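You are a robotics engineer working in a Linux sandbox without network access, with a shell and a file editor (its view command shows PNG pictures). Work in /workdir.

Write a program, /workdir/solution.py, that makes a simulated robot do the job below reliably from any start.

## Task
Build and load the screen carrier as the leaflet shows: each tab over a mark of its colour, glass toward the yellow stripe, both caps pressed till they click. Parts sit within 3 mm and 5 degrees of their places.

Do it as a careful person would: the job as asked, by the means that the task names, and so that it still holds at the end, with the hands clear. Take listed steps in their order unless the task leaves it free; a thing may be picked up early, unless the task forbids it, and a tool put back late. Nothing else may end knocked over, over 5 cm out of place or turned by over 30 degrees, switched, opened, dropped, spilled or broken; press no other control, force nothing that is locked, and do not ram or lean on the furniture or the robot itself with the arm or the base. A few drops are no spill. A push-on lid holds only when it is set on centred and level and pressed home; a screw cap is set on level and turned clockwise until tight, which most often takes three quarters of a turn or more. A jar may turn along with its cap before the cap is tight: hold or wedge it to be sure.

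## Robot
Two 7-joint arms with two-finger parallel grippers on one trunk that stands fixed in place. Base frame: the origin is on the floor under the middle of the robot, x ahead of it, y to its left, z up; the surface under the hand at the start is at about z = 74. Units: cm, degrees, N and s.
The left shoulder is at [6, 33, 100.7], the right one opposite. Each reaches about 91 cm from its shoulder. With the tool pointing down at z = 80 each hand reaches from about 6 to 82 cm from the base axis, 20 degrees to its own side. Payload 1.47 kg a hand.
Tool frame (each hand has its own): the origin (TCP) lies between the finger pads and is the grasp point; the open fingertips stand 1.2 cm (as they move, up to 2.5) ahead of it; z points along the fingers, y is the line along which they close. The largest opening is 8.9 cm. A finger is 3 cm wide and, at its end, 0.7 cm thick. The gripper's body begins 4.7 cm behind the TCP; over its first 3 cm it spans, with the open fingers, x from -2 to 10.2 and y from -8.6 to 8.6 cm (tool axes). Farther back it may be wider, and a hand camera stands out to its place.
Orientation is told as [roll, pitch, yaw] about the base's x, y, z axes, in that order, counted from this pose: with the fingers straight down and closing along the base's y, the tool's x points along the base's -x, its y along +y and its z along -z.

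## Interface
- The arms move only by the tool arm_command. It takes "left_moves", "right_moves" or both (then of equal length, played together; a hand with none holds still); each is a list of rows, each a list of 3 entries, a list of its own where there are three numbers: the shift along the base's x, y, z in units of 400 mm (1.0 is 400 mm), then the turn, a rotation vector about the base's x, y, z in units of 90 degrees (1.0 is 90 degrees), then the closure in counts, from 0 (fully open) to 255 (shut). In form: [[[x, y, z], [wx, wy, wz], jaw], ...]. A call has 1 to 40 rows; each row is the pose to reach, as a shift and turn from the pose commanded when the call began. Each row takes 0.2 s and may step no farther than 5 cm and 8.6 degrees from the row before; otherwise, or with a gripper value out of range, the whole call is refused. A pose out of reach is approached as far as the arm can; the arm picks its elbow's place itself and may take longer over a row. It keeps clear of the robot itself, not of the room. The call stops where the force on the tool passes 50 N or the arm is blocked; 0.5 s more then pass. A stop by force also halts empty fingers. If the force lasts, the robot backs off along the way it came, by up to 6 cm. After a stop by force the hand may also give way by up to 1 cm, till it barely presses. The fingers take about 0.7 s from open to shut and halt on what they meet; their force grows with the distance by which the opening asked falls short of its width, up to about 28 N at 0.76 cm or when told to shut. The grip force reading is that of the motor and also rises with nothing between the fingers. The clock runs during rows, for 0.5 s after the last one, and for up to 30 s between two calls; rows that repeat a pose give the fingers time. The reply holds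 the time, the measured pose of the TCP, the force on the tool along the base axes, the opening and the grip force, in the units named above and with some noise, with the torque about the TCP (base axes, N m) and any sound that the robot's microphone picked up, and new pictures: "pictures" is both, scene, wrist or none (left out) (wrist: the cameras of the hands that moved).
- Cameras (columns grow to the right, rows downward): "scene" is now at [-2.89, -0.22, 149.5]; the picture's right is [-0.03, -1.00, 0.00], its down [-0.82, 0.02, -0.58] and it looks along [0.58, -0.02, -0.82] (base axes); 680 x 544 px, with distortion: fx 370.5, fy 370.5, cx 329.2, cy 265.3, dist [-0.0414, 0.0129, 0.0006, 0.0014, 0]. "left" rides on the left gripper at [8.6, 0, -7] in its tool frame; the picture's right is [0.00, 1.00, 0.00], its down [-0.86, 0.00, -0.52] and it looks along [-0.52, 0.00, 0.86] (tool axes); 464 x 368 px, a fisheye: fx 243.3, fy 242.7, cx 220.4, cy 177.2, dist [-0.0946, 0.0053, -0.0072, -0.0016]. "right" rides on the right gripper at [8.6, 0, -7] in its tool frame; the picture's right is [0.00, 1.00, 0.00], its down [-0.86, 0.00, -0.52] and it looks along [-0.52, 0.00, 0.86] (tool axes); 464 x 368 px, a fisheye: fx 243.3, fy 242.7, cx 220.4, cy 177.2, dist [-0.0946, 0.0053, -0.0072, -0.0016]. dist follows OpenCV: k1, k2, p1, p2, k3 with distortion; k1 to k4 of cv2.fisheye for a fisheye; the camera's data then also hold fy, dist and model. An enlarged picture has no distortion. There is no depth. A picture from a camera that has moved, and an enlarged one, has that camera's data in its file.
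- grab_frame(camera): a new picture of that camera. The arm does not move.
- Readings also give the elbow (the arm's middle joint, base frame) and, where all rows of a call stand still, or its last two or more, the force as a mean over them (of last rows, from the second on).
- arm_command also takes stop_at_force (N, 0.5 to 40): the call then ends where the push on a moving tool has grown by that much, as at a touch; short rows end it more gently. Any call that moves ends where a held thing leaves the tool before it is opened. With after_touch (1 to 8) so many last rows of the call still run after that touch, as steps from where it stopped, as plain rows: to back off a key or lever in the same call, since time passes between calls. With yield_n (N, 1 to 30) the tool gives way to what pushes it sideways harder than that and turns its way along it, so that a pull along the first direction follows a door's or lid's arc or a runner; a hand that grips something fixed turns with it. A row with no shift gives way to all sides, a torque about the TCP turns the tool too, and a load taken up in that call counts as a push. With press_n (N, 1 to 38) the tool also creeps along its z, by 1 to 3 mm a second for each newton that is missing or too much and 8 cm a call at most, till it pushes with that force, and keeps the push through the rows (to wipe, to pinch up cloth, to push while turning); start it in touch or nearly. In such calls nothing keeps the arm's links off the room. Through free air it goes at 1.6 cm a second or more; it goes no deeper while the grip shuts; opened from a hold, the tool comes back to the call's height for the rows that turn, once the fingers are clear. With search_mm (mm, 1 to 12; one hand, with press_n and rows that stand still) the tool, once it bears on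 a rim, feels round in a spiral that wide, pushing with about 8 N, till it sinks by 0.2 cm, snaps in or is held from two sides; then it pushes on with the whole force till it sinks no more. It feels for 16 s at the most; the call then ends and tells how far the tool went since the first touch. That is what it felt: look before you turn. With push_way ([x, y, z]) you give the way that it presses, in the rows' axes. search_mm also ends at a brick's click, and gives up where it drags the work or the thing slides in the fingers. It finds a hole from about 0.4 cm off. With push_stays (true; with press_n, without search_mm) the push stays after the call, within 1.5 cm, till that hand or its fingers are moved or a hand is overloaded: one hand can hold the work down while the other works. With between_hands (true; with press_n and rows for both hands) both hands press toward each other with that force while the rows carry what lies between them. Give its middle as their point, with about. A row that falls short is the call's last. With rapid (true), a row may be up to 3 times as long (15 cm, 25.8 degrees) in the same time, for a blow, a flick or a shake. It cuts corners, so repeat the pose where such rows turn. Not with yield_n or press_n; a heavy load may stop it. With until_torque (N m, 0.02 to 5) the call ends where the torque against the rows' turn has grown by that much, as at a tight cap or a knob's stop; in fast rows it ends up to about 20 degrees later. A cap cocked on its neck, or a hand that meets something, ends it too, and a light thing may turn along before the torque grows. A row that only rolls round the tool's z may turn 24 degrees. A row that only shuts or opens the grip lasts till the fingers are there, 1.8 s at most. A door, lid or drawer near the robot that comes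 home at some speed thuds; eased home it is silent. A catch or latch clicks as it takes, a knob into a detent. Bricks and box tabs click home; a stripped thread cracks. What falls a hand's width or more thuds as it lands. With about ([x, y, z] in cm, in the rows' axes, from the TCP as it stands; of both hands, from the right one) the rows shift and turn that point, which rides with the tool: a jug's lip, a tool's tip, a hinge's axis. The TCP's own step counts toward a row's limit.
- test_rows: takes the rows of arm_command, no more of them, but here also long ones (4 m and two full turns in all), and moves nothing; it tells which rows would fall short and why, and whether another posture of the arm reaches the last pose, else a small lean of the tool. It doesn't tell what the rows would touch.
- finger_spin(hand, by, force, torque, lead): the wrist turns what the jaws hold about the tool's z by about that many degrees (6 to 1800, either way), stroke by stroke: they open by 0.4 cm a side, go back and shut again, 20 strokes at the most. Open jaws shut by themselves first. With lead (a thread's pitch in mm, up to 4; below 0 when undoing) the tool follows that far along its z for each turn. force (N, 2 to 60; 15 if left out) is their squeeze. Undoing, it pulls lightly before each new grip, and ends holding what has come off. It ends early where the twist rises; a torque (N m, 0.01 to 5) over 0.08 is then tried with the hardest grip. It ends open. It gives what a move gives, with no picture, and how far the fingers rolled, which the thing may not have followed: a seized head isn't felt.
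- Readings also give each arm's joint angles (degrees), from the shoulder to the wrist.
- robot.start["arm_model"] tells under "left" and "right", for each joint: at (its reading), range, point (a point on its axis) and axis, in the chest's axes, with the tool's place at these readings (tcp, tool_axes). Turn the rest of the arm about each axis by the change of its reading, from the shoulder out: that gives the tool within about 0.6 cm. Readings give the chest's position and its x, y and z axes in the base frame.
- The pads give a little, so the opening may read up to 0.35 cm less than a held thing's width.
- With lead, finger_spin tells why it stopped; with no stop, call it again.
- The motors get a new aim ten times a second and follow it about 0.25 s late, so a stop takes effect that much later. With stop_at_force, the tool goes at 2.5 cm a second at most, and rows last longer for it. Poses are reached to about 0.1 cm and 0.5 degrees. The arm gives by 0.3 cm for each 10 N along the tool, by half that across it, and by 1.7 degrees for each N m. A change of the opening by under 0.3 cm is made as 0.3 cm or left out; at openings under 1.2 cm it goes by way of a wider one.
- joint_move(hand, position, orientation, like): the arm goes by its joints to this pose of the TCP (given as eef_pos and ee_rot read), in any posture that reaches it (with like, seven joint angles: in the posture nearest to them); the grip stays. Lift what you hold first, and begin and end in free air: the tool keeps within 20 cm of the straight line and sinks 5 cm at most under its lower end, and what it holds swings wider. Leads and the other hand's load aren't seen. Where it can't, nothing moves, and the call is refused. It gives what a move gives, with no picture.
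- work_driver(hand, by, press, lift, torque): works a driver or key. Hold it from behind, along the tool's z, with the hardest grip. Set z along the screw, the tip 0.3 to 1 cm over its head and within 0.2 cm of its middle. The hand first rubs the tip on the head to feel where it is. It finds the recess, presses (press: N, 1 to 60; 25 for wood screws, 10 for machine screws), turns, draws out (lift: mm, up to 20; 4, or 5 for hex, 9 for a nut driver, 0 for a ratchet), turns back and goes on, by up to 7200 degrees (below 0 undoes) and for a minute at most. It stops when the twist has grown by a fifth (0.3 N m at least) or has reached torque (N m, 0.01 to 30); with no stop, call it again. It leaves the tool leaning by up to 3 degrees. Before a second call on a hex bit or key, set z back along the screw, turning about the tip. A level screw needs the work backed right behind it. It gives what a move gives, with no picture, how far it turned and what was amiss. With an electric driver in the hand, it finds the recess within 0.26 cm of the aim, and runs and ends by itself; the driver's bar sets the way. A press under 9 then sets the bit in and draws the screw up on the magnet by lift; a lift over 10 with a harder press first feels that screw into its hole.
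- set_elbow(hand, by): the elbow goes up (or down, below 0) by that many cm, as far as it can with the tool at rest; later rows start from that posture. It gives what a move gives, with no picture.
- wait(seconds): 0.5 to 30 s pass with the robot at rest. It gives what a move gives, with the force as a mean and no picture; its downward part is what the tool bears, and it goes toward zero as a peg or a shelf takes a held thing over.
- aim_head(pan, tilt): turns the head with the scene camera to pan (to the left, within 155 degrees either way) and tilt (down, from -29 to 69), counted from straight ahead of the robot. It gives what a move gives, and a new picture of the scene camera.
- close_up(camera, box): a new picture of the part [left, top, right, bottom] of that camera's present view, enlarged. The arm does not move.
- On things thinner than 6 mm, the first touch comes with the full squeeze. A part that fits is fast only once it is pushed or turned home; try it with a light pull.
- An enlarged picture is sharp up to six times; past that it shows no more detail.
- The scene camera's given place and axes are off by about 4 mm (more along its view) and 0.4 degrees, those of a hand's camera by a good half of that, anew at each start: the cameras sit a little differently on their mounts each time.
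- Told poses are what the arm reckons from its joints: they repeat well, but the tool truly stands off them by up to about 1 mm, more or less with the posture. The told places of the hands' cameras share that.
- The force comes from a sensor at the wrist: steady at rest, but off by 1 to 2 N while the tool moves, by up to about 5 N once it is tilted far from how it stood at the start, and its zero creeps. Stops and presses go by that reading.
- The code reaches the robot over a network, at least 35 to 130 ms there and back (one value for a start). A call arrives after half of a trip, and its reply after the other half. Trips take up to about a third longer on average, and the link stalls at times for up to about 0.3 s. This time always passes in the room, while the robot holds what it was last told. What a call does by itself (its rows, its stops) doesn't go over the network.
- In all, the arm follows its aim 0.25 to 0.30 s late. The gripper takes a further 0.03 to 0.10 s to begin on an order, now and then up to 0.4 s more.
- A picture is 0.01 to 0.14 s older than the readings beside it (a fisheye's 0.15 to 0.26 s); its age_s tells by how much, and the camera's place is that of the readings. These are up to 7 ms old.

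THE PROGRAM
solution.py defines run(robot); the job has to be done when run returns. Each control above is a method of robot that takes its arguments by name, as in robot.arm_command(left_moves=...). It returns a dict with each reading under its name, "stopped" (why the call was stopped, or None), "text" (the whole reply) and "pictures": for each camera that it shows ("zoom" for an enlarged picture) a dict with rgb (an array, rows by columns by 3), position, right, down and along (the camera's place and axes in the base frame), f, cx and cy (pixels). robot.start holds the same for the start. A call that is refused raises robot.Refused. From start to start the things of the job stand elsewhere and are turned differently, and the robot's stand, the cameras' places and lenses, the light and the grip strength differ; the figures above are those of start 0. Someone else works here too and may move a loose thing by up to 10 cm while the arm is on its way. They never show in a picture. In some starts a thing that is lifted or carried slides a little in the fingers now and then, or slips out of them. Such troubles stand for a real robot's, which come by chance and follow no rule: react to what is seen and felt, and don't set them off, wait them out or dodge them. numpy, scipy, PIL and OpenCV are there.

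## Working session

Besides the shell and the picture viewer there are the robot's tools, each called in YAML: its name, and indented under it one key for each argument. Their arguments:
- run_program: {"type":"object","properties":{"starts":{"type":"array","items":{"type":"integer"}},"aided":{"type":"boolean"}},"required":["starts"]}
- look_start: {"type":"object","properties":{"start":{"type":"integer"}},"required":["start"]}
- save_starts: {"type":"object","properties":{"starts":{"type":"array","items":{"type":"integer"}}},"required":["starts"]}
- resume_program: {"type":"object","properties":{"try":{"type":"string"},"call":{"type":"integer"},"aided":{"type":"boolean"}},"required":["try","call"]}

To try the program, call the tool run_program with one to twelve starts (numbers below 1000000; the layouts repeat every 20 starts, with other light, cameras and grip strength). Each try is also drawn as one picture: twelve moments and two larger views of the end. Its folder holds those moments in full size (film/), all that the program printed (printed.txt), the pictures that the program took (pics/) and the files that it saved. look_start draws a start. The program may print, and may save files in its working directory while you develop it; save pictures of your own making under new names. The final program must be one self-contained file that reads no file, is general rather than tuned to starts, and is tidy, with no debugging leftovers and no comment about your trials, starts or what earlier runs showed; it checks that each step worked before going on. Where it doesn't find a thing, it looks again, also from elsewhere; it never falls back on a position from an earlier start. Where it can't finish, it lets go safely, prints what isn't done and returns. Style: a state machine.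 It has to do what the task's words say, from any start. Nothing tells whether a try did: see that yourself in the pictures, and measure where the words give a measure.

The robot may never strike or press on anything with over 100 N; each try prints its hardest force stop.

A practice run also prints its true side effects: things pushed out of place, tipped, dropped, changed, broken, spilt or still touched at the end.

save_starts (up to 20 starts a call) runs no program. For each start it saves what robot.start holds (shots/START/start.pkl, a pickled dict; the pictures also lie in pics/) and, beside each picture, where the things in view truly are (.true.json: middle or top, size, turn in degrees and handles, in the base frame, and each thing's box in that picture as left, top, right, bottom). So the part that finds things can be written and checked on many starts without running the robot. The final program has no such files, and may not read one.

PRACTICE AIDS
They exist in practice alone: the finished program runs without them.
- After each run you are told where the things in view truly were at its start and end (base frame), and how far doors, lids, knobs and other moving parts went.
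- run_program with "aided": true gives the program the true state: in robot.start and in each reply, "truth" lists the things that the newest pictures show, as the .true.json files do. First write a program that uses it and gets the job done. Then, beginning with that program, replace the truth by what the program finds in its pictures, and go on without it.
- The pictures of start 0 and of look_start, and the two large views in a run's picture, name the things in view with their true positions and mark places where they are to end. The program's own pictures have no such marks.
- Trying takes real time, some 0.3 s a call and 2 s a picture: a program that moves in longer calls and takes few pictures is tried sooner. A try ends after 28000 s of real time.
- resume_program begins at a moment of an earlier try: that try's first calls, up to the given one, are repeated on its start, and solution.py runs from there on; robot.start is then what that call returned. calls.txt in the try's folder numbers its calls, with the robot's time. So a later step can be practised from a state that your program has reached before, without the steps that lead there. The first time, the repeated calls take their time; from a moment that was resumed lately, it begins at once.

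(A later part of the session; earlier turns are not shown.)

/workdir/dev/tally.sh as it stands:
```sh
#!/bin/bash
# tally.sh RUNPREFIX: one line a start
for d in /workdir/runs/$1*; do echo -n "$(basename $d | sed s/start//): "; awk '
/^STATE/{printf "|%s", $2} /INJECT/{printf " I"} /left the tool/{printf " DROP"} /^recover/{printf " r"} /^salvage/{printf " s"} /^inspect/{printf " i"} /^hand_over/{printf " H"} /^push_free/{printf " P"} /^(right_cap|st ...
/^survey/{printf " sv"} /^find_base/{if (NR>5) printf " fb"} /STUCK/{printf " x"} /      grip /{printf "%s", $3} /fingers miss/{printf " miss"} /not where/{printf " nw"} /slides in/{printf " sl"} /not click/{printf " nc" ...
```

run_program:
  starts: [108,110,111,112,113,114,115,116,118,119]
  aided: true

```text
start 108: the program ran to its end; ended at 642 s after 326 calls; force stops 0; side effects: none; picture: runs/044_start108/film.png
truly, at the start (base frame, cm): carrier base middle [67.1, 1.0, 74.8], turned -99.0 degrees; ribbed side panel middle [65.3, 30.8, 77.8], turned -105.0 degrees; notched cross rail middle [63.5, 23.8, 77.3], turned -15.0 degrees; ribbed side panel middle [64.4, 27.1, 77.8], turned -105.0 degrees; notched cross rail middle [62.5, 20.1, 77.3], turned -15.0 degrees; keeper bar middle [67.8, 45.4, 74.5], turned 67.0 degrees; green-tabbed screen middle [69.6, -23.1, 78.9], turned -84.0 degrees; green-tabbed screen middle [60.9, -24.0, 78.9], turned -84.0 degrees; green-tabbed screen middle [75.3, -22.5, 78.9], turned 96.0 degrees; purple-tabbed screen middle [58.0, -24.3, 79.0], turned -84.0 degrees; purple-tabbed screen middle [66.7, -23.4, 79.0], turned 96.0 degrees; red-tabbed screen middle [63.8, -23.7, 79.1], turned -84.0 degrees; red-tabbed screen middle [72.4, -22.8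, 79.1], turned -84.0 degrees; locking cap middle [61.4, -41.6, 74.8], turned 20.0 degrees; locking cap middle [50.4, -22.6, 74.8], turned -123.0 degrees; slotted screen holder middle [66.7, -23.4, 75.1], turned -84.0 degrees
truly, at the end (base frame, cm): carrier base middle [59.4, 2.2, 74.8], turned -98.0 degrees; ribbed side panel middle [60.5, 10.5, 77.9], turned -98.0 degrees; notched cross rail middle [50.1, 3.5, 82.6], turned 83.0 degrees; ribbed side panel middle [58.4, -6.1, 77.9], turned 82.0 degrees; notched cross rail middle [68.8, 0.9, 82.6], turned 83.0 degrees; keeper bar middle [59.5, 2.2, 83.7], turned 82.0 degrees; green-tabbed screen middle [54.7, 2.8, 79.9], turned -97.0 degrees; green-tabbed screen middle [57.0, 2.5, 79.9], turned -98.0 degrees; green-tabbed screen middle [52.3, 3.2, 79.9], turned -98.0 degrees; purple-tabbed screen middle [61.8, 1.9, 80.0], turned -98.0 degrees; purple-tabbed screen middle [59.5, 2.2, 80.0], turned -97.0 degrees; red-tabbed screen middle [64.2, 1.5, 80.1], turned -98.0 degrees; red-tabbed screen middle [66.6, 1.2, 80.1], turned -97.0 degrees; locking cap middle [50.1, 3.5, 85.1], turned -36.0 degrees; locking cap middle [68.8, 0.9, 85.1], turned -83.0 degrees
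The carrier is built and loaded.

start 110: the program ran to its end; ended at 751 s after 390 calls; force stops 0; side effects: none; picture: runs/044_start110/film.png
truly, at the start (base frame, cm): carrier base middle [68.7, 2.7, 74.8], turned -83.0 degrees; ribbed side panel middle [70.4, 29.5, 77.8], turned -91.0 degrees; notched cross rail middle [70.2, 22.2, 77.3], turned -1.0 degrees; ribbed side panel middle [70.3, 25.7, 77.8], turned -91.0 degrees; notched cross rail middle [70.2, 18.4, 77.3], turned -1.0 degrees; keeper bar middle [64.6, 41.9, 74.5], turned 95.0 degrees; green-tabbed screen middle [73.8, -22.2, 78.9], turned -82.0 degrees; green-tabbed screen middle [65.2, -23.4, 78.9], turned -82.0 degrees; green-tabbed screen middle [79.6, -21.4, 78.9], turned 98.0 degrees; purple-tabbed screen middle [62.3, -23.8, 79.0], turned -82.0 degrees; purple-tabbed screen middle [70.9, -22.6, 79.0], turned 98.0 degrees; red-tabbed screen middle [68.1, -23.0, 79.1], turned -82.0 degrees; red-tabbed screen middle [76.7, -21.8, 79.1], turned -82.0 degrees; locking cap middle [53.1, -20.0, 74.8], turned -131.0 degrees; locking cap middle [64.2, -45.6, 74.8], turned 26.0 degrees; slotted screen holder middle [70.9, -22.6, 75.1], turned -82.0 degrees
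truly, at the end (base frame, cm): carrier base middle [59.2, 1.9, 74.8], turned -83.0 degrees; ribbed side panel middle [58.2, 10.2, 77.9], turned -83.0 degrees; notched cross rail middle [49.9, 0.7, 82.6], turned 97.0 degrees; ribbed side panel middle [60.3, -6.4, 77.9], turned 97.0 degrees; notched cross rail middle [68.6, 3.1, 82.6], turned 97.0 degrees; keeper bar middle [59.2, 1.8, 83.7], turned -83.0 degrees; green-tabbed screen middle [54.5, 1.3, 79.9], turned -83.0 degrees; green-tabbed screen middle [56.9, 1.6, 79.9], turned -83.0 degrees; green-tabbed screen middle [52.1, 1.0, 79.9], turned -83.0 degrees; purple-tabbed screen middle [61.7, 2.2, 80.0], turned -83.0 degrees; purple-tabbed screen middle [59.3, 1.9, 80.0], turned -83.0 degrees; red-tabbed screen middle [64.1, 2.5, 80.1], turned -83.0 degrees; red-tabbed screen middle [66.4, 2.8, 80.1], turned -83.0 degrees; locking cap middle [68.6, 3.1, 85.1], turned -124.0 degrees; locking cap middle [49.9, 0.7, 85.1], turned 78.0 degrees
The carrier is built and loaded.

start 111: the program ran to its end; ended at 1170 s after 501 calls; force stops 0; side effects: none; picture: runs/044_start111/film.png
truly, at the start (base frame, cm): carrier base middle [65.8, -4.4, 74.8], turned -74.0 degrees; ribbed side panel middle [68.8, 23.6, 77.8], turned -88.0 degrees; notched cross rail middle [69.0, 16.3, 77.3], turned 2.0 degrees; ribbed side panel middle [68.9, 19.8, 77.8], turned -88.0 degrees; notched cross rail middle [69.2, 12.5, 77.3], turned 2.0 degrees; keeper bar middle [60.3, 41.5, 74.5], turned -137.0 degrees; green-tabbed screen middle [73.9, -30.1, 78.9], turned -92.0 degrees; green-tabbed screen middle [65.2, -29.8, 78.9], turned -92.0 degrees; green-tabbed screen middle [79.7, -30.4, 78.9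], turned 88.0 degrees; purple-tabbed screen middle [62.3, -29.7, 79.0], turned -92.0 degrees; purple-tabbed screen middle [71.0, -30.0, 79.0], turned 88.0 degrees; red-tabbed screen middle [68.1, -29.9, 79.1], turned -92.0 degrees; red-tabbed screen middle [76.8, -30.3, 79.1], turned -92.0 degrees; locking cap middle [73.4, -45.0, 74.8], turned -8.0 degrees; locking cap middle [56.5, -32.9, 74.8], turned 32.0 degrees
truly, at the end (base frame, cm): carrier base middle [60.5, -5.1, 74.8], turned -75.0 degrees; ribbed side panel middle [62.8, -13.2, 77.9], turned 105.0 degrees; notched cross rail middle [51.6, -7.7, 82.6], turned -75.0 degrees; ribbed side panel middle [58.3, 2.9, 77.9], turned -75.0 degrees; notched cross rail middle [69.7, -2.7, 82.6], turned -75.0 degrees; keeper bar middle [60.7, -5.2, 83.7], turned 106.0 degrees; green-tabbed screen middle [56.0, -6.4, 79.9], turned -75.0 degrees; green-tabbed screen middle [58.2, -5.8, 79.9], turned -75.0 degrees; green-tabbed screen middle [53.6, -7.1, 79.9], turned -75.0 degrees; purple-tabbed screen middle [62.9, -4.5, 80.0], turned -75.0 degrees; purple-tabbed screen middle [60.6, -5.2, 80.0], turned -75.0 degrees; red-tabbed screen middle [65.2, -3.9, 80.1], turned -75.0 degrees; red-tabbed screen middle [67.5, -3.3, 80.1], turned -75.0 degrees; locking cap middle [69.7, -2.7, 85.1], turned 53.0 degrees; locking cap middle [51.6, -7.7, 85.2], turned 152.0 degrees
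Stopped because the cap is lost from sight. Not done: cap

start 112: the program ran to its end; ended at 954 s after 451 calls; force stops 0; side effects: none; picture: runs/044_start112/film.png
truly, at the start (base frame, cm): carrier base middle [65.4, 11.5, 74.8], turned 171.0 degrees; ribbed side panel middle [71.5, 41.5, 77.8], turned -92.0 degrees; notched cross rail middle [71.3, 34.2, 77.3], turned -2.0 degrees; ribbed side panel middle [71.4, 37.7, 77.8], turned -92.0 degrees; notched cross rail middle [71.2, 30.4, 77.3], turned -2.0 degrees; keeper bar middle [66.1, 56.9, 74.5], turned -31.0 degrees; green-tabbed screen middle [72.0, -15.6, 78.9], turned -99.0 degrees; green-tabbed screen middle [63.4, -14.2, 78.9], turned -99.0 degrees; green-tabbed screen middle [77.7, -16.5, 78.9], turned 81.0 degrees; purple-tabbed screen middle [60.5, -13.7, 79.0], turned -99.0 degrees; purple-tabbed screen middle [69.1, -15.1, 79.0], turned 81.0 degrees; red-tabbed screen middle [66.2, -14.7, 79.1], turned -99.0 degrees; red-tabbed screen middle [74.8, -16.0, 79.1], turned -99.0 degrees; locking cap middle [87.5, -15.6, 74.8], turned 68.0 degrees; locking cap middle [66.2, -29.4, 74.8], turned 106.0 degrees; slotted screen holder middle [69.1, -15.1, 75.1], turned -99.0 degrees
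truly, at the end (base frame, cm): carrier base middle [59.2, 11.6, 74.8], turned 171.0 degrees; ribbed side panel middle [67.6, 10.3, 77.9], turned 171.0 degrees; notched cross rail middle [58.0, 2.2, 82.6], turned -9.0 degrees; ribbed side panel middle [51.1, 12.9, 77.9], turned -9.0 degrees; notched cross rail middle [60.8, 20.8, 82.6], turned -9.0 degrees; keeper bar middle [59.5, 11.5, 83.7], turned -9.0 degrees; green-tabbed screen middle [60.1, 16.3, 79.9], turned 171.0 degrees; green-tabbed screen middle [60.4, 18.8, 79.9], turned 171.0 degrees; green-tabbed screen middle [59.7, 14.0, 79.9], turned 171.0 degrees; purple-tabbed screen middle [59.0, 9.2, 80.0], turned 171.0 degrees; purple-tabbed screen middle [59.3, 11.6, 80.0], turned 171.0 degrees; red-tabbed screen middle [58.6, 6.9, 80.1], turned 171.0 degrees; red-tabbed screen middle [58.2, 4.5, 80.1], turned 171.0 degrees; locking cap middle [87.5, -15.6, 74.8], turned 68.0 degrees; locking cap middle [58.0, 2.2, 85.2], turned -37.0 degrees
Stopped because the cap is lost from sight. Not done: cap, cap

start 113: the program ran to its end; ended at 611 s after 350 calls; force stops 0; side effects: none; picture: runs/044_start113/film.png
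truly, at the start (base frame, cm): carrier base middle [49.3, -4.8, 74.8], turned 179.0 degrees; ribbed side panel middle [44.8, 24.7, 77.8], turned -77.0 degrees; notched cross rail middle [46.4, 17.6, 77.3], turned 13.0 degrees; ribbed side panel middle [45.6, 21.0, 77.8], turned -77.0 degrees; notched cross rail middle [47.2, 13.9, 77.3], turned 13.0 degrees; keeper bar middle [44.5, 40.3, 74.5], turned -87.0 degrees; green-tabbed screen middle [43.2, -29.7, 78.9], turned -98.0 degrees; green-tabbed screen middle [34.6, -28.5, 78.9], turned -98.0 degrees; green-tabbed screen middle [49.0, -30.4, 78.9], turned 82.0 degrees; purple-tabbed screen middle [31.7, -28.1, 79.0], turned -98.0 degrees; purple-tabbed screen middle [40.3, -29.3, 79.0], turned 82.0 degrees; red-tabbed screen middle [37.5, -28.9, 79.1], turned -98.0 degrees; red-tabbed screen middle [46.1, -30.1, 79.1], turned -98.0 degrees; locking cap middle [66.5, -29.7, 74.8], turned -114.0 degrees; locking cap middle [46.5, -44.9, 74.8], turned -86.0 degrees; slotted screen holder middle [40.3, -29.3, 75.1], turned -98.0 degrees
truly, at the end (base frame, cm): carrier base middle [49.3, -4.8, 74.8], turned 179.0 degrees; ribbed side panel middle [41.0, -4.7, 77.9], turned -1.0 degrees; notched cross rail middle [49.2, -14.2, 82.6], turned -1.0 degrees; ribbed side panel middle [57.7, -4.9, 77.9], turned 179.0 degrees; notched cross rail middle [49.5, 4.6, 82.6], turned -1.0 degrees; keeper bar middle [49.4, -4.8, 83.7], turned -1.0 degrees; green-tabbed screen middle [49.4, 0.0, 79.9], turned 179.0 degrees; green-tabbed screen middle [49.4, -2.4, 79.9], turned 179.0 degrees; green-tabbed screen middle [49.5, 2.3, 79.9], turned 179.0 degrees; purple-tabbed screen middle [49.3, -7.3, 80.0], turned 179.0 degrees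; purple-tabbed screen middle [49.4, -4.8, 80.0], turned 179.0 degrees; red-tabbed screen middle [49.3, -9.7, 80.1], turned 179.0 degrees; red-tabbed screen middle [49.3, -12.1, 80.1], turned 179.0 degrees; locking cap middle [49.2, -14.2, 85.1], turned 99.0 degrees; locking cap middle [49.5, 4.6, 85.1], turned -59.0 degrees; slotted screen holder middle [40.3, -29.3, 75.1], turned -98.0 degrees
The carrier is built and loaded.

start 114: the program ran to its end; ended at 614 s after 331 calls; force stops 0; side effects: none; picture: runs/044_start114/film.png
truly, at the start (base frame, cm): carrier base middle [65.8, -2.2, 74.8], turned -85.0 degrees; ribbed side panel middle [66.2, 27.2, 77.8], turned -91.0 degrees; notched cross rail middle [66.0, 19.9, 77.3], turned -1.0 degrees; ribbed side panel middle [66.1, 23.4, 77.8], turned -91.0 degrees; notched cross rail middle [65.9, 16.1, 77.3], turned -1.0 degrees; keeper bar middle [59.9, 43.4, 74.5], turned -98.0 degrees; green-tabbed screen middle [68.2, -26.8, 78.9], turned -83.0 degrees; green-tabbed screen middle [59.6, -27.9, 78.9], turned -83.0 degrees; green-tabbed screen middle [74.0, -26.2, 78.9], turned 97.0 degrees; purple-tabbed screen middle [56.7, -28.2, 79.0], turned -83.0 degrees; purple-tabbed screen middle [65.3, -27.2, 79.0], turned 97.0 degrees; red-tabbed screen middle [62.5, -27.5, 79.1], turned -83.0 degrees; red-tabbed screen middle [71.1, -26.5, 79.1], turned -83.0 degrees; locking cap middle [64.8, -44.7, 74.8], turned -76.0 degrees; locking cap middle [55.7, -42.3, 74.8], turned 50.0 degrees
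truly, at the end (base frame, cm): carrier base middle [58.1, -3.2, 74.8], turned -85.0 degrees; ribbed side panel middle [57.4, 5.1, 77.9], turned -85.0 degrees; notched cross rail middle [48.8, -4.1, 82.6], turned -85.0 degrees; ribbed side panel middle [58.9, -11.5, 77.9], turned 95.0 degrees; notched cross rail middle [67.5, -2.4, 82.6], turned -85.0 degrees; keeper bar middle [58.1, -3.2, 83.7], turned 95.0 degrees; green-tabbed screen middle [53.4, -3.6, 79.9], turned -85.0 degrees; green-tabbed screen middle [55.8, -3.3, 79.9], turned -85.0 degrees; green-tabbed screen middle [51.0, -3.8, 79.9], turned -85.0 degrees; purple-tabbed screen middle [60.6, -2.9, 80.0], turned -85.0 degrees; purple-tabbed screen middle [58.2, -3.1, 80.0], turned -85.0 degrees; red-tabbed screen middle [63.0, -2.7, 80.1], turned -85.0 degrees; red-tabbed screen middle [65.4, -2.5, 80.1], turned -85.0 degrees; locking cap middle [48.8, -4.1, 85.1], turned -40.0 degrees; locking cap middle [67.5, -2.4, 85.1], turned 84.0 degrees
The carrier is built and loaded.

start 115: the program ran to its end; ended at 551 s after 299 calls; force stops 0; side effects: none; picture: runs/044_start115/film.png
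truly, at the start (base frame, cm): carrier base middle [58.6, 4.9, 74.8], turned -92.0 degrees; ribbed side panel middle [56.0, 32.0, 77.8], turned -96.0 degrees; notched cross rail middle [55.2, 24.7, 77.3], turned -6.0 degrees; ribbed side panel middle [55.5, 28.2, 77.8], turned -96.0 degrees; notched cross rail middle [54.8, 21.0, 77.3], turned -6.0 degrees; keeper bar middle [67.4, 49.2, 74.5], turned -1.0 degrees; green-tabbed screen middle [60.0, -19.4, 78.9], turned -103.0 degrees; green-tabbed screen middle [51.6, -17.4, 78.9], turned -103.0 degrees; green-tabbed screen middle [65.7, -20.7, 78.9], turned 77.0 degrees; purple-tabbed screen middle [48.8, -16.7, 79.0], turned -103.0 degrees; purple-tabbed screen middle [57.2, -18.7, 79.0], turned 77.0 degrees; red-tabbed screen middle [54.4, -18.0, 79.1], turned -103.0 degrees; red-tabbed screen middle [62.9, -20.0, 79.1], turned -103.0 degrees; locking cap middle [76.7, -27.2, 74.8], turned 138.0 degrees; locking cap middle [74.8, -35.4, 74.8], turned 163.0 degrees; slotted panel holder middle [55.4, 26.6, 74.7], turned -96.0 degrees
truly, at the end (base frame, cm): carrier base middle [58.6, 4.9, 74.8], turned -91.0 degrees; ribbed side panel middle [58.9, 13.3, 77.9], turned -91.0 degrees; notched cross rail middle [68.0, 4.7, 82.6], turned 89.0 degrees; ribbed side panel middle [58.5, -3.4, 77.9], turned 89.0 degrees; notched cross rail middle [49.3, 5.2, 82.6], turned 89.0 degrees; keeper bar middle [58.6, 4.9, 83.7], turned -91.0 degrees; green-tabbed screen middle [53.9, 5.1, 79.9], turned -91.0 degrees; green-tabbed screen middle [56.3, 5.0, 79.9], turned -91.0 degrees; green-tabbed screen middle [51.4, 5.2, 79.9], turned -91.0 degrees; purple-tabbed screen middle [61.1, 4.9, 80.0], turned -91.0 degrees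; purple-tabbed screen middle [58.6, 5.0, 80.0], turned -91.0 degrees; red-tabbed screen middle [63.5, 4.9, 80.1], turned -91.0 degrees; red-tabbed screen middle [65.9, 4.8, 80.1], turned -91.0 degrees; locking cap middle [68.0, 4.7, 85.1], turned -166.0 degrees; locking cap middle [49.3, 5.2, 85.1], turned -153.0 degrees
The carrier is built and loaded.

start 116: the program ran to its end; ended at 778 s after 398 calls; force stops 0; side effects: none; picture: runs/044_start116/film.png
truly, at the start (base frame, cm): carrier base middle [70.3, -6.6, 74.8], turned 93.0 degrees; ribbed side panel middle [62.5, 21.1, 77.8], turned -99.0 degrees; notched cross rail middle [61.4, 13.9, 77.3], turned -9.0 degrees; ribbed side panel middle [61.9, 17.3, 77.8], turned -99.0 degrees; notched cross rail middle [60.8, 10.1, 77.3], turned -9.0 degrees; keeper bar middle [73.6, 29.6, 74.5], turned 89.0 degrees; green-tabbed screen middle [63.9, -29.5, 78.9], turned -86.0 degrees; green-tabbed screen middle [55.3, -30.2, 78.9], turned -86.0 degrees; green-tabbed screen middle [69.7, -29.1, 78.9], turned 94.0 degrees; purple-tabbed screen middle [52.4, -30.4, 79.0], turned -86.0 degrees; purple-tabbed screen middle [61.1, -29.7, 79.0], turned 94.0 degrees; red-tabbed screen middle [58.2, -29.9, 79.1], turned -86.0 degrees; red-tabbed screen middle [66.8, -29.3, 79.1], turned -86.0 degrees; locking cap middle [70.9, -44.7, 74.8], turned 162.0 degrees; locking cap middle [91.5, -39.2, 74.8], turned 37.0 degrees; slotted screen holder middle [61.1, -29.7, 75.1], turned -86.0 degrees
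truly, at the end (base frame, cm): carrier base middle [58.9, -6.9, 74.8], turned 93.0 degrees; ribbed side panel middle [59.4, -15.2, 77.9], turned 93.0 degrees; notched cross rail middle [49.5, -7.4, 82.6], turned -87.0 degrees; ribbed side panel middle [58.5, 1.5, 77.9], turned -87.0 degrees; notched cross rail middle [68.3, -6.4, 82.6], turned 93.0 degrees; keeper bar middle [58.8, -6.9, 83.7], turned 93.0 degrees; green-tabbed screen middle [63.7, -6.6, 79.9], turned 93.0 degrees; green-tabbed screen middle [61.3, -6.8, 79.9], turned 93.0 degrees; green-tabbed screen middle [66.2, -6.4, 79.9], turned 93.0 degrees; purple-tabbed screen middle [56.5, -7.0, 80.0], turned 93.0 degrees; purple-tabbed screen middle [58.9, -6.9, 80.0], turned 93.0 degrees; red-tabbed screen middle [54.1, -7.1, 80.1], turned 93.0 degrees; red-tabbed screen middle [51.8, -7.3, 80.1], turned 93.0 degrees; locking cap middle [49.5, -7.4, 85.1], turned -61.0 degrees; locking cap middle [68.3, -6.4, 85.1], turned -34.0 degrees
The carrier is built and loaded.

start 118: the program ran to its end; ended at 583 s after 312 calls; force stops 0; side effects: none; picture: runs/044_start118/film.png
truly, at the start (base frame, cm): carrier base middle [53.8, 10.0, 74.8], turned 88.0 degrees; ribbed side panel middle [60.0, 38.5, 77.8], turned -93.0 degrees; notched cross rail middle [59.6, 31.2, 77.3], turned -3.0 degrees; ribbed side panel middle [59.8, 34.7, 77.8], turned -93.0 degrees; notched cross rail middle [59.5, 27.4, 77.3], turned -3.0 degrees; keeper bar middle [54.9, 52.5, 74.5], turned 141.0 degrees; green-tabbed screen middle [63.2, -14.4, 78.9], turned -81.0 degrees; green-tabbed screen middle [54.6, -15.7, 78.9], turned -81.0 degrees; green-tabbed screen middle [68.9, -13.5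, 78.9], turned 99.0 degrees; purple-tabbed screen middle [51.7, -16.1, 79.0], turned -81.0 degrees; purple-tabbed screen middle [60.3, -14.8, 79.0], turned 99.0 degrees; red-tabbed screen middle [57.5, -15.2, 79.1], turned -81.0 degrees; red-tabbed screen middle [66.1, -13.9, 79.1], turned -81.0 degrees; locking cap middle [44.7, -9.5, 74.8], turned -151.0 degrees; locking cap middle [56.6, -39.2, 74.8], turned 140.0 degrees; slotted panel holder middle [59.7, 33.1, 74.7], turned -93.0 degrees
truly, at the end (base frame, cm): carrier base middle [53.8, 10.0, 74.8], turned 89.0 degrees; ribbed side panel middle [53.6, 1.6, 77.9], turned 89.0 degrees; notched cross rail middle [44.5, 10.2, 82.6], turned -91.0 degrees; ribbed side panel middle [54.0, 18.3, 77.9], turned -91.0 degrees; notched cross rail middle [63.2, 9.7, 82.6], turned -91.0 degrees; keeper bar middle [53.9, 10.0, 83.7], turned 89.0 degrees; green-tabbed screen middle [58.6, 9.8, 79.9], turned 89.0 degrees; green-tabbed screen middle [56.2, 9.9, 79.9], turned 89.0 degrees; green-tabbed screen middle [61.1, 9.8, 79.9], turned 89.0 degrees; purple-tabbed screen middle [51.4, 10.0, 80.0], turned 89.0 degrees; purple-tabbed screen middle [53.8, 10.0, 80.0], turned 89.0 degrees; red-tabbed screen middle [49.0, 10.1, 80.1], turned 89.0 degrees; red-tabbed screen middle [46.6, 10.1, 80.1], turned 88.0 degrees; locking cap middle [63.2, 9.7, 85.1], turned 28.0 degrees; locking cap middle [44.5, 10.2, 85.1], turned -86.0 degrees; slotted panel holder middle [59.7, 33.1, 74.7], turned -93.0 degrees
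The carrier is built and loaded.

start 119: the program ran to its end; ended at 587 s after 329 calls; force stops 0; side effects: none; picture: runs/044_start119/film.png
truly, at the start (base frame, cm): carrier base middle [53.8, -0.8, 74.8], turned 0.0 degrees; ribbed side panel middle [64.1, 28.9, 77.8], turned -98.0 degrees; notched cross rail middle [63.1, 21.7, 77.3], turned -8.0 degrees; ribbed side panel middle [63.6, 25.1, 77.8], turned -98.0 degrees; notched cross rail middle [62.5, 17.9, 77.3], turned -8.0 degrees; keeper bar middle [60.0, 42.3, 74.5], turned 84.0 degrees; green-tabbed screen middle [68.2, -24.1, 78.9], turned -89.0 degrees; green-tabbed screen middle [59.5, -24.3, 78.9], turned -89.0 degrees; green-tabbed screen middle [74.0, -24.0, 78.9], turned 91.0 degrees; purple-tabbed screen middle [56.6, -24.4, 79.0], turned -89.0 degrees; purple-tabbed screen middle [65.3, -24.2, 79.0], turned 91.0 degrees; red-tabbed screen middle [62.4, -24.3, 79.1], turned -89.0 degrees; red-tabbed screen middle [71.1, -24.1, 79.1], turned -89.0 degrees; locking cap middle [69.5, -42.7, 74.8], turned -49.0 degrees; locking cap middle [50.3, -37.2, 74.8], turned 39.0 degrees; slotted screen holder middle [65.3, -24.2, 75.1], turned -89.0 degrees
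truly, at the end (base frame, cm): carrier base middle [53.8, -0.8, 74.8], turned 0.0 degrees; ribbed side panel middle [45.5, -0.8, 77.9], turned 0.0 degrees; notched cross rail middle [53.9, 8.5, 82.6], turned 0.0 degrees; ribbed side panel middle [62.2, -0.9, 77.9], turned 180.0 degrees; notched cross rail middle [53.8, -10.2, 82.6], turned 0.0 degrees; keeper bar middle [53.9, -0.9, 83.7], turned 0.0 degrees; green-tabbed screen middle [53.8, -5.7, 79.9], turned 0.0 degrees; green-tabbed screen middle [53.8, -3.2, 79.9], turned 0.0 degrees; green-tabbed screen middle [53.8, -8.1, 79.9], turned 0.0 degrees; purple-tabbed screen middle [53.8, 1.5, 80.0], turned 0.0 degrees; purple-tabbed screen middle [53.8, -0.9, 80.0], turned 0.0 degrees; red-tabbed screen middle [53.8, 3.9, 80.1], turned 0.0 degrees; red-tabbed screen middle [53.9, 6.3, 80.1], turned 0.0 degrees; locking cap middle [53.9, 8.5, 85.1], turned -4.0 degrees; locking cap middle [53.8, -10.2, 85.1], turned -111.0 degrees
The carrier is built and loaded.
```

```bash
cd /workdir && dev/tally.sh 044; cat dev/lg.sh; dev/lg.sh 044_start112 'STATE 12' 75 | cut -c1-230
```

```text
044_108: |0 sv|1 nw|8 x|14 DONE
044_110: |6 miss miss miss r sc3.3 i|8 x x|9 x|14 DONE
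044_111: |1 sl i|5 miss miss miss r sc5.4 r sc5.6 r sc5.8 r sc6.1 r sc7.7 P r sc4.3 i|10 nw|13 nw DROP r GIVE UP the cap is lost from sight
044_112: |0 sl i|6 DROP r sc2.2 i|7 x x x i x|8 DROP r sc2.6 i x|10 x x|12 sv r GIVE UP the cap is lost from sight
044_113: |5 x|7 x x|8 x x|10 x x|12 x|14 DONE
044_114: |6 x|9 x x|14 DONE
044_115: |14 DONE
044_116: |1 DROP r sc1.2 i|6 x x x i|9 x x x i|14 DONE
044_118: |5 x|14 DONE
044_119: |10 x x x i|14 DONE
#!/bin/bash
# lg.sh RUN FROMREGEX LINES [excluderegex]: the log from there on
awk -v s="$2" '$0~s{on=1} on' /workdir/runs/$1/log.txt | sed 's/ M \[[^]]*\]//; s/-0\.00/0/g; s/0\.00/0/g; s/J\[[^]]*\]//; s/{.stop_at_force.: \([0-9.]*\)}/saf\1/; s/(\(left\|right\) hand)//; s/force changed.*/STOP/; s/ t[0-9]* / /; s/  */ /g' | grep -v "aim_head\|held truth\|search\|set_elbow\| o 8.88 *$\|${4:-zzzz}" | cut -c1-140 | head -$3bash: dev/lg.sh: Permission denied
```

```bash
cd /workdir && chmod +x dev/*.sh && dev/lg.sh 044_start112 'STATE 12' 90
```

```text
STATE 12 call 372
choose cap step 12
 plan left 0.6 [3.0 -0.0 1.6 180.0 0.0 0.0] [-3.0 0.0 1.6 0.0 0.0 0.0]
survey cap step 12
 #373 l n21 [35.99 57.01 101.99] [0.1 0.1 -140.2] F [-0.8 0.3 0.2] o 8.87 
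choose cap step 12
 plan right 0.0 [0.0 0.0 0.9 60.0 0.0 0.0] [0.0 0.0 0.9 0.0 0.0 0.0]
find_part cap step 12
 #379 r n19 [66.16 -29.20 89.18] [0.1 -0.3 60.3] F [-0.2 -0.3 -0.1] o 8.87 
 fit84 pic380 cap sup 1.00 of 32 moved [0.04 0.09 0 0 0 0] at [66.34 -29.41 75.70 0] truth [-0.14 0.01 -0.05] -74.0 tilt 0
grasp cap step 12
 #381 r n2 [66.16 -29.20 89.19] [0.1 -0.3 60.3] F [-0.3 -0.5 -0.3] o 4.0 
 #382 r n6 [66.30 -29.46 79.17] [0.1 -0.3 60.3] F [-0.1 -0.3 0.0] o 4.0 
 #383 r n6 [66.33 -29.43 76.70] [0.1 -0.3 60.3] F [-0.3 -0.5 0.0] o 4.0 saf6.0 
 #384 r n2 [66.33 -29.43 76.69] [0.1 -0.3 60.3] F [-0.1 -0.5 -0.2] o 2.15 
 #385 r n3 [66.32 -29.40 78.70] [0.1 -0.3 60.3] F [-0.2 -0.4 -0.2] o 2.15 
align cap step 12
 #386 r n25 [59.69 -3.80 92.60] [0.2 -0.3 -137.1] F [0.2 -0.3 -0.2] o 2.15 
 #387 r n8 [58.01 2.27 93.41] [0.1 -0.4 -98.5] F [-0.1 -0.4 -0.3] o 2.15 
 #388 r n6 [58.07 2.27 90.88] [0.1 -0.4 -98.5] F [-0.1 -0.3 -0.2] o 2.15 saf4.5 
 load moved [0 0 0 0 0 0] truth [0.04 0.04 0.16] 61.5 tilt 0
 fit85 pic389 group sup 0.90 of 189 moved [0.01 0.06 0 -0.25 0 0] at [59.54 11.57 74.00 -98.80] 
 fit86 pic389 cross rail sup 1.00 of 58 moved [0.01 0.01 0 -0.03 0 0] at [58.11 2.29 83.30 -8.83] truth [-0.09 -0.11 0] -0.2 tilt 0
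 fit87 pic389 cross rail sup 0 of 0 moved [0 0 0 0 0 0] at [60.97 20.86 83.30 -8.80] truth [-0.08 0.03 0] -0.2 tilt 0
insert cap step 12
 #390 r n3 [58.05 2.28 88.84] [0.1 -0.4 -98.5] F [-0.1 -0.5 -0.1] o 2.15 
 #391 r n7 [58.08 2.36 87.73] [0.0 -0.4 -98.4] F [-0.7 -0.2 0.4] o 2.15 saf10.0 row 7 : STOP
 short ok
release cap step 12
 #393 r n2 [58.01 2.26 86.91] [0.4 0.0 -98.4] F [-0.3 -0.3 0.0] o 3.25 
 #394 r n3 [58.03 2.25 89.37] [0.4 0.0 -98.4] F [-0.4 -0.7 -0.5] o 3.25 
check cap step 12
 #395 r n3 [58.02 2.25 92.42] [0.5 0.1 -98.5] F [-0.2 -0.5 -0.2] o 8.87 
 fit88 pic396 group sup 0.92 of 198 moved [0 -0.06 0 0.10 0 0] at [59.48 11.57 74.00 -98.70] 
 fit89 pic396 cap sup 0.41 of 32 moved [0.12 0.02 0.08 0 0.02 0] at [58.06 2.16 86.08 -98.70] truth [-0.03 -0.06 -0.03] 61.7 tilt 0
recover cap step 12
 #397 r n27 [35.96 -57.02 101.93] [0.0 0.1 139.8] F [-0.2 -0.1 -0.1] o 8.87 
 #402 l n26 [84.03 27.53 84.93] [33.2 3.3 -124.8] F [-0.6 0.6 -0.2] o 8.87 
 #404 l n15 [85.17 27.86 85.17] [30.2 0.2 -92.1] F [-0.6 0.5 -0.7] o 8.87 
 #406 l n26 [85.32 32.98 96.61] [-24.1 12.0 96.6] F [-1.2 0.3 -0.3] o 8.87 
 #407 l n8 [85.33 33.45 85.25] [-30.0 0.0 88.2] F [-1.1 0.6 -0.7] o 8.87 
 #409 l n15 [84.18 33.82 84.92] [-32.9 3.2 121.2] F [-1.4 0.6 -1.0] o 8.87 
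 locate case3 sup 0.45 of 187 at [88.9 24.3 75.5 14.0 13.1 -64.7] truth [-36.56 -7.32 -11.10] tilt 0 own 65
 #411 l n25 [36.00 56.97 102.00] [0.0 0.0 -140.3] F [-1.2 0.4 -0.2] o 8.87 
 #416 l n26 [81.36 30.75 82.23] [0.0 15.2 177.9] F [-1.1 0.7 -0.6] o 8.87 
 #418 l n17 [81.91 33.06 83.88] [20.4 5.7 -153.1] F [-1.3 0.8 -0.2] o 8.87 
 #420 l n21 [83.66 24.25 83.49] [31.0 13.0 -84.0] F [-1.1 0.8 -0.7] o 8.87 
 #422 l n29 [81.82 28.51 83.87] [-20.0 5.7 149.2] F [-1.0 0.3 -0.6] o 8.87 
 locate case4 sup 0.41 of 591 at [89.6 30.6 74.6 -108.3 44.8 -115.4] truth [18.71 -21.23 -32.55] tilt 0 own 108
 #424 l n26 [36.04 57.04 101.99] [-0.1 0.0 -140.2] F [-0.8 0.3 0.0] o 8.87 
 #429 l n26 [84.04 27.56 84.91] [33.0 3.4 -124.8] F [-1.2 -0.2 -0.1] o 8.87 
 #431 l n15 [85.15 27.92 85.21] [29.9 0.2 -91.7] F [-1.1 0.3 -0.5] o 8.87 
 #433 l n26 [85.31 33.00 96.61] [-24.0 12.4 96.6] F [-0.9 0.3 -0.1] o 8.87 
 #434 l n8 [85.32 33.48 85.22] [-29.9 0.2 88.1] F [-0.9 0.4 -0.7] o 8.87 
 #436 l n15 [84.20 33.83 84.94] [-33.0 3.3 121.1] F [-1.0 0.3 -0.9] o 8.87 
 locate case5 sup 0.27 of 310 at [88.7 29.7 76.4 1.9 0.6 -7.2] truth [-31.66 -27.36 5.98] tilt 0 own 7
 #438 l n25 [35.97 57.01 102.05] [0.2 0.0 -140.3] F [-0.6 0.5 0.7] o 8.87 
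 #443 l n26 [81.36 30.78 82.24] [0.2 15.1 178.4] F [-1.1 0.2 0.0] o 8.87 
 #445 l n17 [81.95 33.03 83.87] [20.4 5.9 -153.0] F [-1.1 0.9 0.0] o 8.87 
 #447 l n21 [83.63 24.25 83.46] [30.9 13.0 -84.2] F [-0.9 0.5 -0.8] o 8.87 
 #449 l n29 [81.82 28.53 83.83] [-20.5 5.7 149.3] F [-1.2 0.5 -0.2] o 8.87 
 locate case6 sup 0.42 of 358 at [89.0 24.1 75.5 -35.4 -48.8 -44.5] truth [-1.03 -36.63 -12.94] tilt 0 own 62
GIVE UP the cap is lost from sight
 #451 l n26 [35.99 57.00 101.99] [0.3 0.1 -140.1] F [-0.8 0.0 0.5] o 8.87 
```

```bash
cd /workdir && dev/lg.sh 044_start111 'STATE 13' 90
```

```text
STATE 13 call 425
choose cap step 13
 plan right 54.7 [0.0 0.8 0.9 -90.0 0.0 0.0] [0.8 0.0 0.9 180.0 0.0 0.0]
find_part cap step 13
 fit90 pic427 cap sup 0.75 of 32 moved [0.18 -0.16 0 0 0 0] at [53.58 -32.66 75.70 0] truth [-0.08 -0.04 -0.05] 30.0 tilt 0
!! AGAIN the cap is not where it was seen
choose cap step 13
 plan left 3.0 [-2.3 0.6 1.3 165.0 40.0 0.0] [-2.4 0.0 1.3 180.0 40.0 0.0]
find_part cap step 13
 fit91 pic430 cap sup 0.81 of 32 moved [0.27 -0.11 0 0 0 0] at [53.45 -32.77 75.70 0] truth [0.05 0.07 -0.05] 30.0 tilt 0
grasp cap step 13
 #431 l n2 [51.23 -32.07 89.13] [0.1 40.5 165.0] F [-0.4 0.8 0.7] o 4.03 
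 #433 l n6 [51.11 -32.15 79.51] [0.1 40.6 165.0] F [-0.1 0.8 0.2] o 4.03 
 #434 l n1 [51.12 -32.14 79.52] [0.2 40.1 165.1] F [-0.3 0.6 0.4] o 4.03 
 #435 l n6 [51.10 -32.14 77.00] [0.2 40.1 165.1] F [-0.1 0.6 0.4] o 4.03 saf6.0 
 #436 l n2 [51.10 -32.14 77.02] [0.3 40.1 165.1] F [-0.2 0.6 0.2] o 2.04 
 #437 l n3 [51.06 -32.16 78.94] [0.2 40.1 165.1] F [-0.2 0.5 0.1] o 2.04 
align cap step 13
 #438 l n16 [49.08 -8.22 93.66] [0.3 40.0 -164.5] F [-0.5 0.7 0.5] o 2.04 
 #439 l n6 [49.08 -8.19 91.17] [0.3 40.0 -164.5] F [-0.3 0.8 0.5] o 2.04 saf4.5 
 load moved [0 0 0 0 0 0] truth [-0.01 0.06 0] 45.7 tilt 0
 fit92 pic440 group sup 0.93 of 277 moved [-0.08 -0.11 0 -0.08 0 0] at [60.50 -5.17 74.00 15.43] 
 fit93 pic440 cross rail sup 1.00 of 58 moved [-0.01 0.08 0 0.08 0 0] at [69.49 -2.70 83.30 105.52] truth [0.07 -0.13 0] -0.5 tilt 0
 fit94 pic440 cross rail sup 1.00 of 68 moved [-0.01 0 0 -0.02 0 0] at [51.44 -7.69 83.30 105.42] truth [0.10 0.02 0] -0.4 tilt 0
insert cap step 13
 #441 l n3 [48.98 -8.33 89.22] [0.3 40.0 -164.5] F [-0.7 0.6 0.6] o 2.04 
 #442 l n1 [49.18 -8.32 89.21] [0.3 40.0 -164.5] F [-0.3 0.5 0.6] o 2.04 
 #443 l n7 [49.24 -8.37 88.24] [0.5 40.1 -164.3] F [-0.8 0.7 0.9] o 2.04 saf10.0 row 7 : STOP
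recover cap step 13
 #445 l n30 [36.07 57.00 102.09] [0.2 0.0 -139.8] F [-0.6 -0.3 0.8] o 0.0 
 locate case7 sup 0 of 0 at [53.5 -32.8 75.7 0.0 0.0 0.0] truth [-1.85 25.07 10.35] tilt 0 own 0
 locate case8 sup 0 of 0 at [53.5 -32.8 75.7 0.0 0.0 0.0] truth [-1.85 25.07 10.35] tilt 0 own 0
 locate case9 sup 0.54 of 311 at [85.8 -8.2 76.4 -17.4 0.2 3.2] truth [-17.06 0.87 9.50] tilt 0 own 3
 locate case10 sup 0.59 of 305 at [85.8 -8.4 77.5 -61.7 26.1 40.1] truth [-14.72 -7.95 9.19] tilt 0 own 47
GIVE UP the cap is lost from sight
```

```bash
cd /workdir && awk '/#443 /{on=1} on' runs/044_start111/log.txt | head -14 | cut -c1-330; grep -n "^ *44[3-5]" runs/044_start111/calls.txt | cut -c1-400
```

```text
    #443 t961 l n7 [49.24 -8.37 88.24] [0.5 40.1 -164.3] F [-0.8 0.7 0.9] M [-0.08 0.01 -0.09] o 2.04   {'stop_at_force': 10.0} row 7 (left hand): force changed by as much as was asked; the commande 
    #444 t968 l n2 [48.64 -9.18 87.22] [0.4 40.6 -164.3] F [-0.9 0.5 1.0] M [-0.09 -0.05 -0.10] o 0.0   {'press_n': 10.0, 'search_mm': 4.0, 'push_way': [0.0, 0.0, -1.0]} row 2 (left hand): the held thing left the tool; the commanded pose is ['the left tool went since the first touch: [-0.54, -0.75, -0.17]']
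recover cap step 13
    #445 t974 l n30 [36.07 57.00 102.09] [0.2 0.0 -139.8] F [-0.6 -0.3 0.8] M [0.03 -0.07 0.00] o 0.0 J[18 -28 -47 125 -21 76 20]    
    #446 aim_head {'pan': 0.0, 'tilt': 48.0} 
      search pic449 cap 1.7s 0.76[84.2 -7.6 0.0] 0.71[85.2 -14.6 0.0] 0.70[46.6 5.0 0.0] 0.67[84.6 -4.6 0.0] 0.66[84.2 -10.4 0.0] 0.66[90.2 23.8 0.0]
    #450 t984 r n29 [81.86 -11.66 84.98] [32.9 3.1 -105.3] F [-1.1 0.3 0.2] M [-0.04 -0.10 -0.01] o 8.88 J[6 57 21 63 -51 40 -26]    
    #452 t988 r n15 [82.85 -10.91 85.24] [29.9 -0.3 -72.1] F [-0.9 0.4 0.2] M [-0.07 -0.08 -0.04] o 8.88 J[-4 62 36 60 -44 38 -72]    
    #454 t994 r n26 [81.25 -6.10 96.76] [-24.1 12.1 116.8] F [-1.3 0.5 0.8] M [-0.09 -0.13 -0.04] o 8.88 J[16 59 16 38 -26 60 90]    
    #455 t997 r n8 [81.06 -5.69 85.23] [-30.2 -0.2 108.1] F [-1.3 0.5 0.7] M [-0.08 -0.11 -0.05] o 8.88     
    #457 t1000 r n15 [79.91 -5.64 84.96] [-33.5 3.0 141.3] F [-1.3 0.2 0.4] M [-0.06 -0.13 -0.08] o 8.88 J[-4 60 35 66 -19 31 60]    
      locate case7 sup 0.00 of 0 at [53.5 -32.8 75.7 0.0 0.0 0.0] truth [-1.85 25.07 10.35] tilt 0 own 0
    #459 t1016 r n30 [35.98 -56.99 102.08] [-0.3 -0.1 139.9] F [-0.6 0.3 0.5] M [-0.04 -0.07 0.01] o 8.88 J[-71 -21 28 126 10 73 -8]    
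    #460 aim_head {'pan': 0.0, 'tilt': 48.0} 
443:443 960.9 s arm_command
444:444 967.5 s arm_command
445:445 974.1 s arm_command
```

```bash
cd /workdir && dev/lg.sh 044_start111 'STATE 5' 100 'fit[0-9]* pic[0-9]* group'
```

```text
STATE 5 call 149
choose red screen step 5
 plan right 0.1 [0.3 0.0 0.8 180.0 0.0 0.0] [0.3 0.0 0.8 180.0 0.0 0.0]
find_screen red screen step 5
 #150 r n25 [57.81 -32.12 89.22] [0.1 0.0 -92.8] F [0.1 -0.1 0.4] o 1.48 
 fit42 pic151 red screen sup 0.96 of 24 moved [-0.06 -0.66 0 0 0 0] at [64.48 -29.86 82.00 87.25] truth [0.05 0.28 -0.05] -0.2 tilt 0
grasp red screen step 5
 #152 r n2 [57.80 -32.12 89.21] [0.1 0.0 -92.8] F [0.1 -0.2 0.5] o 1.48 
 #153 r n8 [64.39 -29.57 85.46] [0.0 0.0 -92.8] F [0.2 -0.1 0.3] o 1.48 
 #154 r n6 [64.50 -29.56 83.93] [0.3 0.1 -92.9] F [0.0 0.1 1.4] o 1.48 saf6.0 row 6 : STOP
 #155 r n2 [64.38 -29.55 83.92] [0.2 0.0 -92.9] F [-0.2 0.0 0.6] o 1.48 
 #156 r n2 [64.40 -29.59 85.47] [0.0 0.0 -92.9] F [-0.2 0.1 0.4] o 1.48 
 #157 r n21 [35.95 -57.05 101.95] [0.1 -0.1 139.9] F [-0.1 -0.2 0.3] o 1.48 
!! AGAIN the fingers miss the red screen
choose red screen step 5
 plan right 0.1 [0.3 0.0 0.8 180.0 0.0 0.0] [0.3 0.0 0.8 180.0 0.0 0.0]
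find_screen red screen step 5
 #162 r n21 [58.12 -32.37 89.10] [-0.1 -0.1 -92.1] F [-0.3 -0.1 0.3] o 1.48 
 fit44 pic163 red screen sup 0.96 of 24 moved [-0.10 -0.67 0 0 0 0] at [64.48 -29.89 82.00 87.25] truth [0.07 0.28 -0.05] -0.2 tilt 0
grasp red screen step 5
 #164 r n2 [58.11 -32.37 89.11] [-0.1 -0.1 -92.1] F [-0.3 -0.1 0.3] o 1.48 
 #165 r n8 [64.37 -29.60 85.44] [0.1 0.0 -92.7] F [0.1 0.1 0.3] o 1.48 
 #166 r n6 [64.48 -29.59 83.92] [0.2 0.0 -92.6] F [0.2 0.2 1.1] o 1.48 saf6.0 row 6 : STOP
 #167 r n2 [64.37 -29.59 83.94] [0.1 0.0 -92.6] F [-0.1 0.3 0.4] o 1.48 
 #168 r n2 [64.41 -29.60 85.45] [0.1 0.0 -92.7] F [0.1 -0.2 0.2] o 1.48 
 #169 r n21 [35.97 -57.02 101.98] [0.1 -0.1 139.9] F [0.3 0.2 0.0] o 1.48 
!! AGAIN the fingers miss the red screen
choose red screen step 5
 plan right 0.1 [0.3 0.0 0.8 180.0 0.0 0.0] [0.3 0.0 0.8 180.0 0.0 0.0]
find_screen red screen step 5
 #174 r n21 [58.16 -32.42 89.16] [-0.1 -0.1 -92.2] F [0.1 0.0 0.4] o 1.48 
 fit46 pic175 red screen sup 0.96 of 24 moved [-0.09 -0.67 0 0 0 0] at [64.49 -29.88 82.00 87.25] truth [0.07 0.29 -0.05] -0.2 tilt 0
grasp red screen step 5
 #176 r n2 [58.15 -32.42 89.16] [-0.1 -0.1 -92.3] F [0.2 0.0 0.3] o 1.48 
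 #177 r n8 [64.36 -29.60 85.48] [-0.1 0.0 -92.8] F [0.1 0.0 0.3] o 1.48 
 #178 r n6 [64.48 -29.56 83.92] [0.3 0.0 -92.8] F [-0.2 -0.1 0.7] o 1.48 saf6.0 row 6 : STOP
 #179 r n2 [64.37 -29.59 83.92] [0.3 0.0 -92.8] F [-0.2 0.1 -0.1] o 1.48 
 #180 r n2 [64.40 -29.56 85.51] [0.0 0.0 -92.8] F [-0.2 0.2 0.4] o 1.48 
!! AGAIN the fingers miss the red screen
recover red screen step 5
 locate case1 sup 0.73 of 557 at [64.3 -29.7 82.0 87.3 0.2 -1.6] truth [-0.08 0.14 -0.04] tilt 0 own 2
!! AGAIN the red screen cannot be taken up again
salvage red screen step 5
 grip right c5.4 span 0.3 ov 0.1 tip [0.0 0.0 -1.3] dir [0.0 0.0 -1.0] at [64.37 -29.73 82.60] [0.0 0.0 -1.0]
 #190 r n23 [64.34 -29.73 87.60] [0.0 0.1 -92.8] F [-0.3 0.2 0.5] o 1.55 
 #191 r n13 [64.37 -29.73 83.91] [0.0 0.1 -92.8] F [-0.3 -0.3 1.4] o 1.55 saf3.5 row 12 : STOP
 MISS
 #192 r n2 [64.38 -29.73 83.91] [0.0 0.1 -92.8] F [-0.5 0.1 1.2] o 1.55 
 #193 r n10 [64.38 -29.81 88.90] [0.0 0.1 -92.8] F [-0.2 -0.1 0.2] o 1.55 saf9.0 
recover red screen step 5
 locate case2 sup 0.73 of 567 at [64.3 -29.8 82.0 87.4 0.4 -1.5] truth [-0.01 0.17 -0.09] tilt 0 own 2
!! AGAIN the red screen cannot be taken up again
salvage red screen step 5
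 grip right c5.6 span 0.3 ov 0.2 tip [0.0 0.0 -1.3] dir [0.0 0.0 -1.0] at [64.39 -29.81 82.60] [0.0 0.0 -1.0]
 #204 r n9 [64.40 -29.84 87.58] [-0.1 0.0 87.5] F [0.1 0.1 0.5] o 1.55 
 #205 r n13 [64.36 -29.79 83.92] [-0.1 0.0 87.5] F [-0.3 0.1 1.4] o 1.55 saf3.5 row 11 : STOP
 MISS
 #206 r n2 [64.36 -29.79 83.92] [-0.1 0.0 87.5] F [-0.4 0.4 1.0] o 1.55 
 #207 r n10 [64.38 -29.83 88.92] [-0.1 0.0 87.5] F [-0.3 0.1 0.3] o 1.55 saf9.0 
recover red screen step 5
 locate case3 sup 0.73 of 554 at [64.3 -29.8 82.0 87.4 0.3 -1.1] truth [-0.01 0.13 -0.07] tilt 0 own 1
!! AGAIN the red screen cannot be taken up again
salvage red screen step 5
 grip right c5.8 span 0.3 ov 0.1 tip [1.7 0.0 -1.3] dir [0.0 0.0 -1.0] at [64.42 -28.12 82.60] [0.0 0.0 -1.0]
 #217 r n23 [64.43 -28.13 87.60] [-0.2 0.0 -92.8] F [0.0 0.1 0.6] o 1.55 
 #218 r n13 [64.48 -28.10 83.91] [-0.1 0.0 -92.9] F [-0.3 0.0 1.3] o 1.55 saf3.5 row 12 : STOP
 MISS
 #219 r n2 [64.48 -28.10 83.91] [-0.2 0.0 -92.9] F [-0.3 0.1 0.9] o 1.55 
 #220 r n10 [64.39 -28.16 88.89] [-0.1 0.0 -92.9] F [-0.2 0.3 0.4] o 1.55 saf9.0 
recover red screen step 5
 locate case4 sup 0.71 of 567 at [64.3 -29.8 82.1 87.5 0.4 -1.5] truth [0 0.17 -0.10] tilt 0 own 2
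!! AGAIN the red screen cannot be taken up again
salvage red screen step 5
 grip right c6.1 span 0.3 ov 0.2 tip [1.7 0.0 -1.3] dir [0.0 0.0 -1.0] at [64.46 -28.14 82.60] [0.0 0.0 -1.0]
 #231 r n9 [64.41 -28.17 87.61] [-0.1 0.0 87.3] F [-0.1 0.1 0.5] o 1.55 
 #232 r n13 [64.46 -28.13 83.93] [-0.1 0.0 87.3] F [-0.4 0.1 1.4] o 1.55 saf3.5 row 11 : STOP
 MISS
 #233 r n2 [64.46 -28.13 83.94] [-0.1 0.0 87.3] F [-0.4 0.2 1.1] o 1.55 
 #234 r n10 [64.44 -28.20 88.93] [-0.1 0.0 87.3] F [-0.1 0.1 0.5] o 1.55 saf9.0 
recover red screen step 5
 locate case5 sup 0.75 of 538 at [64.3 -29.7 82.0 87.4 0.3 -1.5] truth [-0.10 0.13 -0.02] tilt 0 own 1
!! AGAIN the red screen cannot be taken up again
salvage red screen step 5
 grip right c7.7 span 0.3 ov 0.1 tip [3.3 0.0 -1.3] dir [0.0 0.0 -1.0] at [64.51 -26.36 82.60] [0.0 0.0 -1.0]
 shove right c8.4 [65.5 -19.1 82.4 177.4 -15.0 0.0] [-0 -5 0]
push_free red screen step 5
 #247 r n11 [65.42 -19.23 86.31] [0.0 -15.0 177.3] F [-0.1 0.0 0.4] o 0.0 
 #248 r n1 [65.43 -19.15 86.32] [0.0 -15.0 177.3] F [-0.2 0.2 0.7] o 0.0 
 #249 r n15 [65.48 -19.15 81.85] [0.0 -15.1 177.3] F [-0.3 -0.3 0.7] o 0.0 saf3.5 
 #250 r n20 [65.40 -20.45 81.94] [0.0 -15.0 177.3] F [-0.1 1.2 0.5] o 0.0 saf2.0 row 6 : STOP
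 #251 r n9 [65.39 -20.47 84.95] [0.0 -15.0 177.3] F [-0.1 0.0 0.6] o 0.0 saf9.0 
 #252 r n23 [35.95 -56.99 101.96] [0.1 0.2 140.1] F [0.0 0.4 0.5] o 0.0 
recover red screen step 5
 locate case6 sup 0.76 of 561 at [63.7 -29.9 82.0 87.4 0.2 -6.2] truth [-0.03 0.10 -0.04] tilt 5 own 6
!! AGAIN the red screen cannot be taken up again
salvage red screen step 5
 grip right c4.3 span 0.3 ov 0.0 tip [1.7 0.0 -1.3] dir [0.0 0.0 -1.0] at [64.16 -28.31 82.60] [0.0 0.0 -1.0]
 #266 r n23 [64.17 -28.30 87.54] [0.1 -0.2 -92.8] F [-0.5 0.2 0.7] o 1.63 
 #267 r n13 [64.18 -28.27 82.51] [0.0 -0.2 -92.8] F [-0.2 0.1 0.6] o 1.63 saf3.5 
 #268 r n2 [64.23 -28.29 82.53] [0.2 -0.2 -92.8] F [1.1 0.1 0.6] o 0.3 
```

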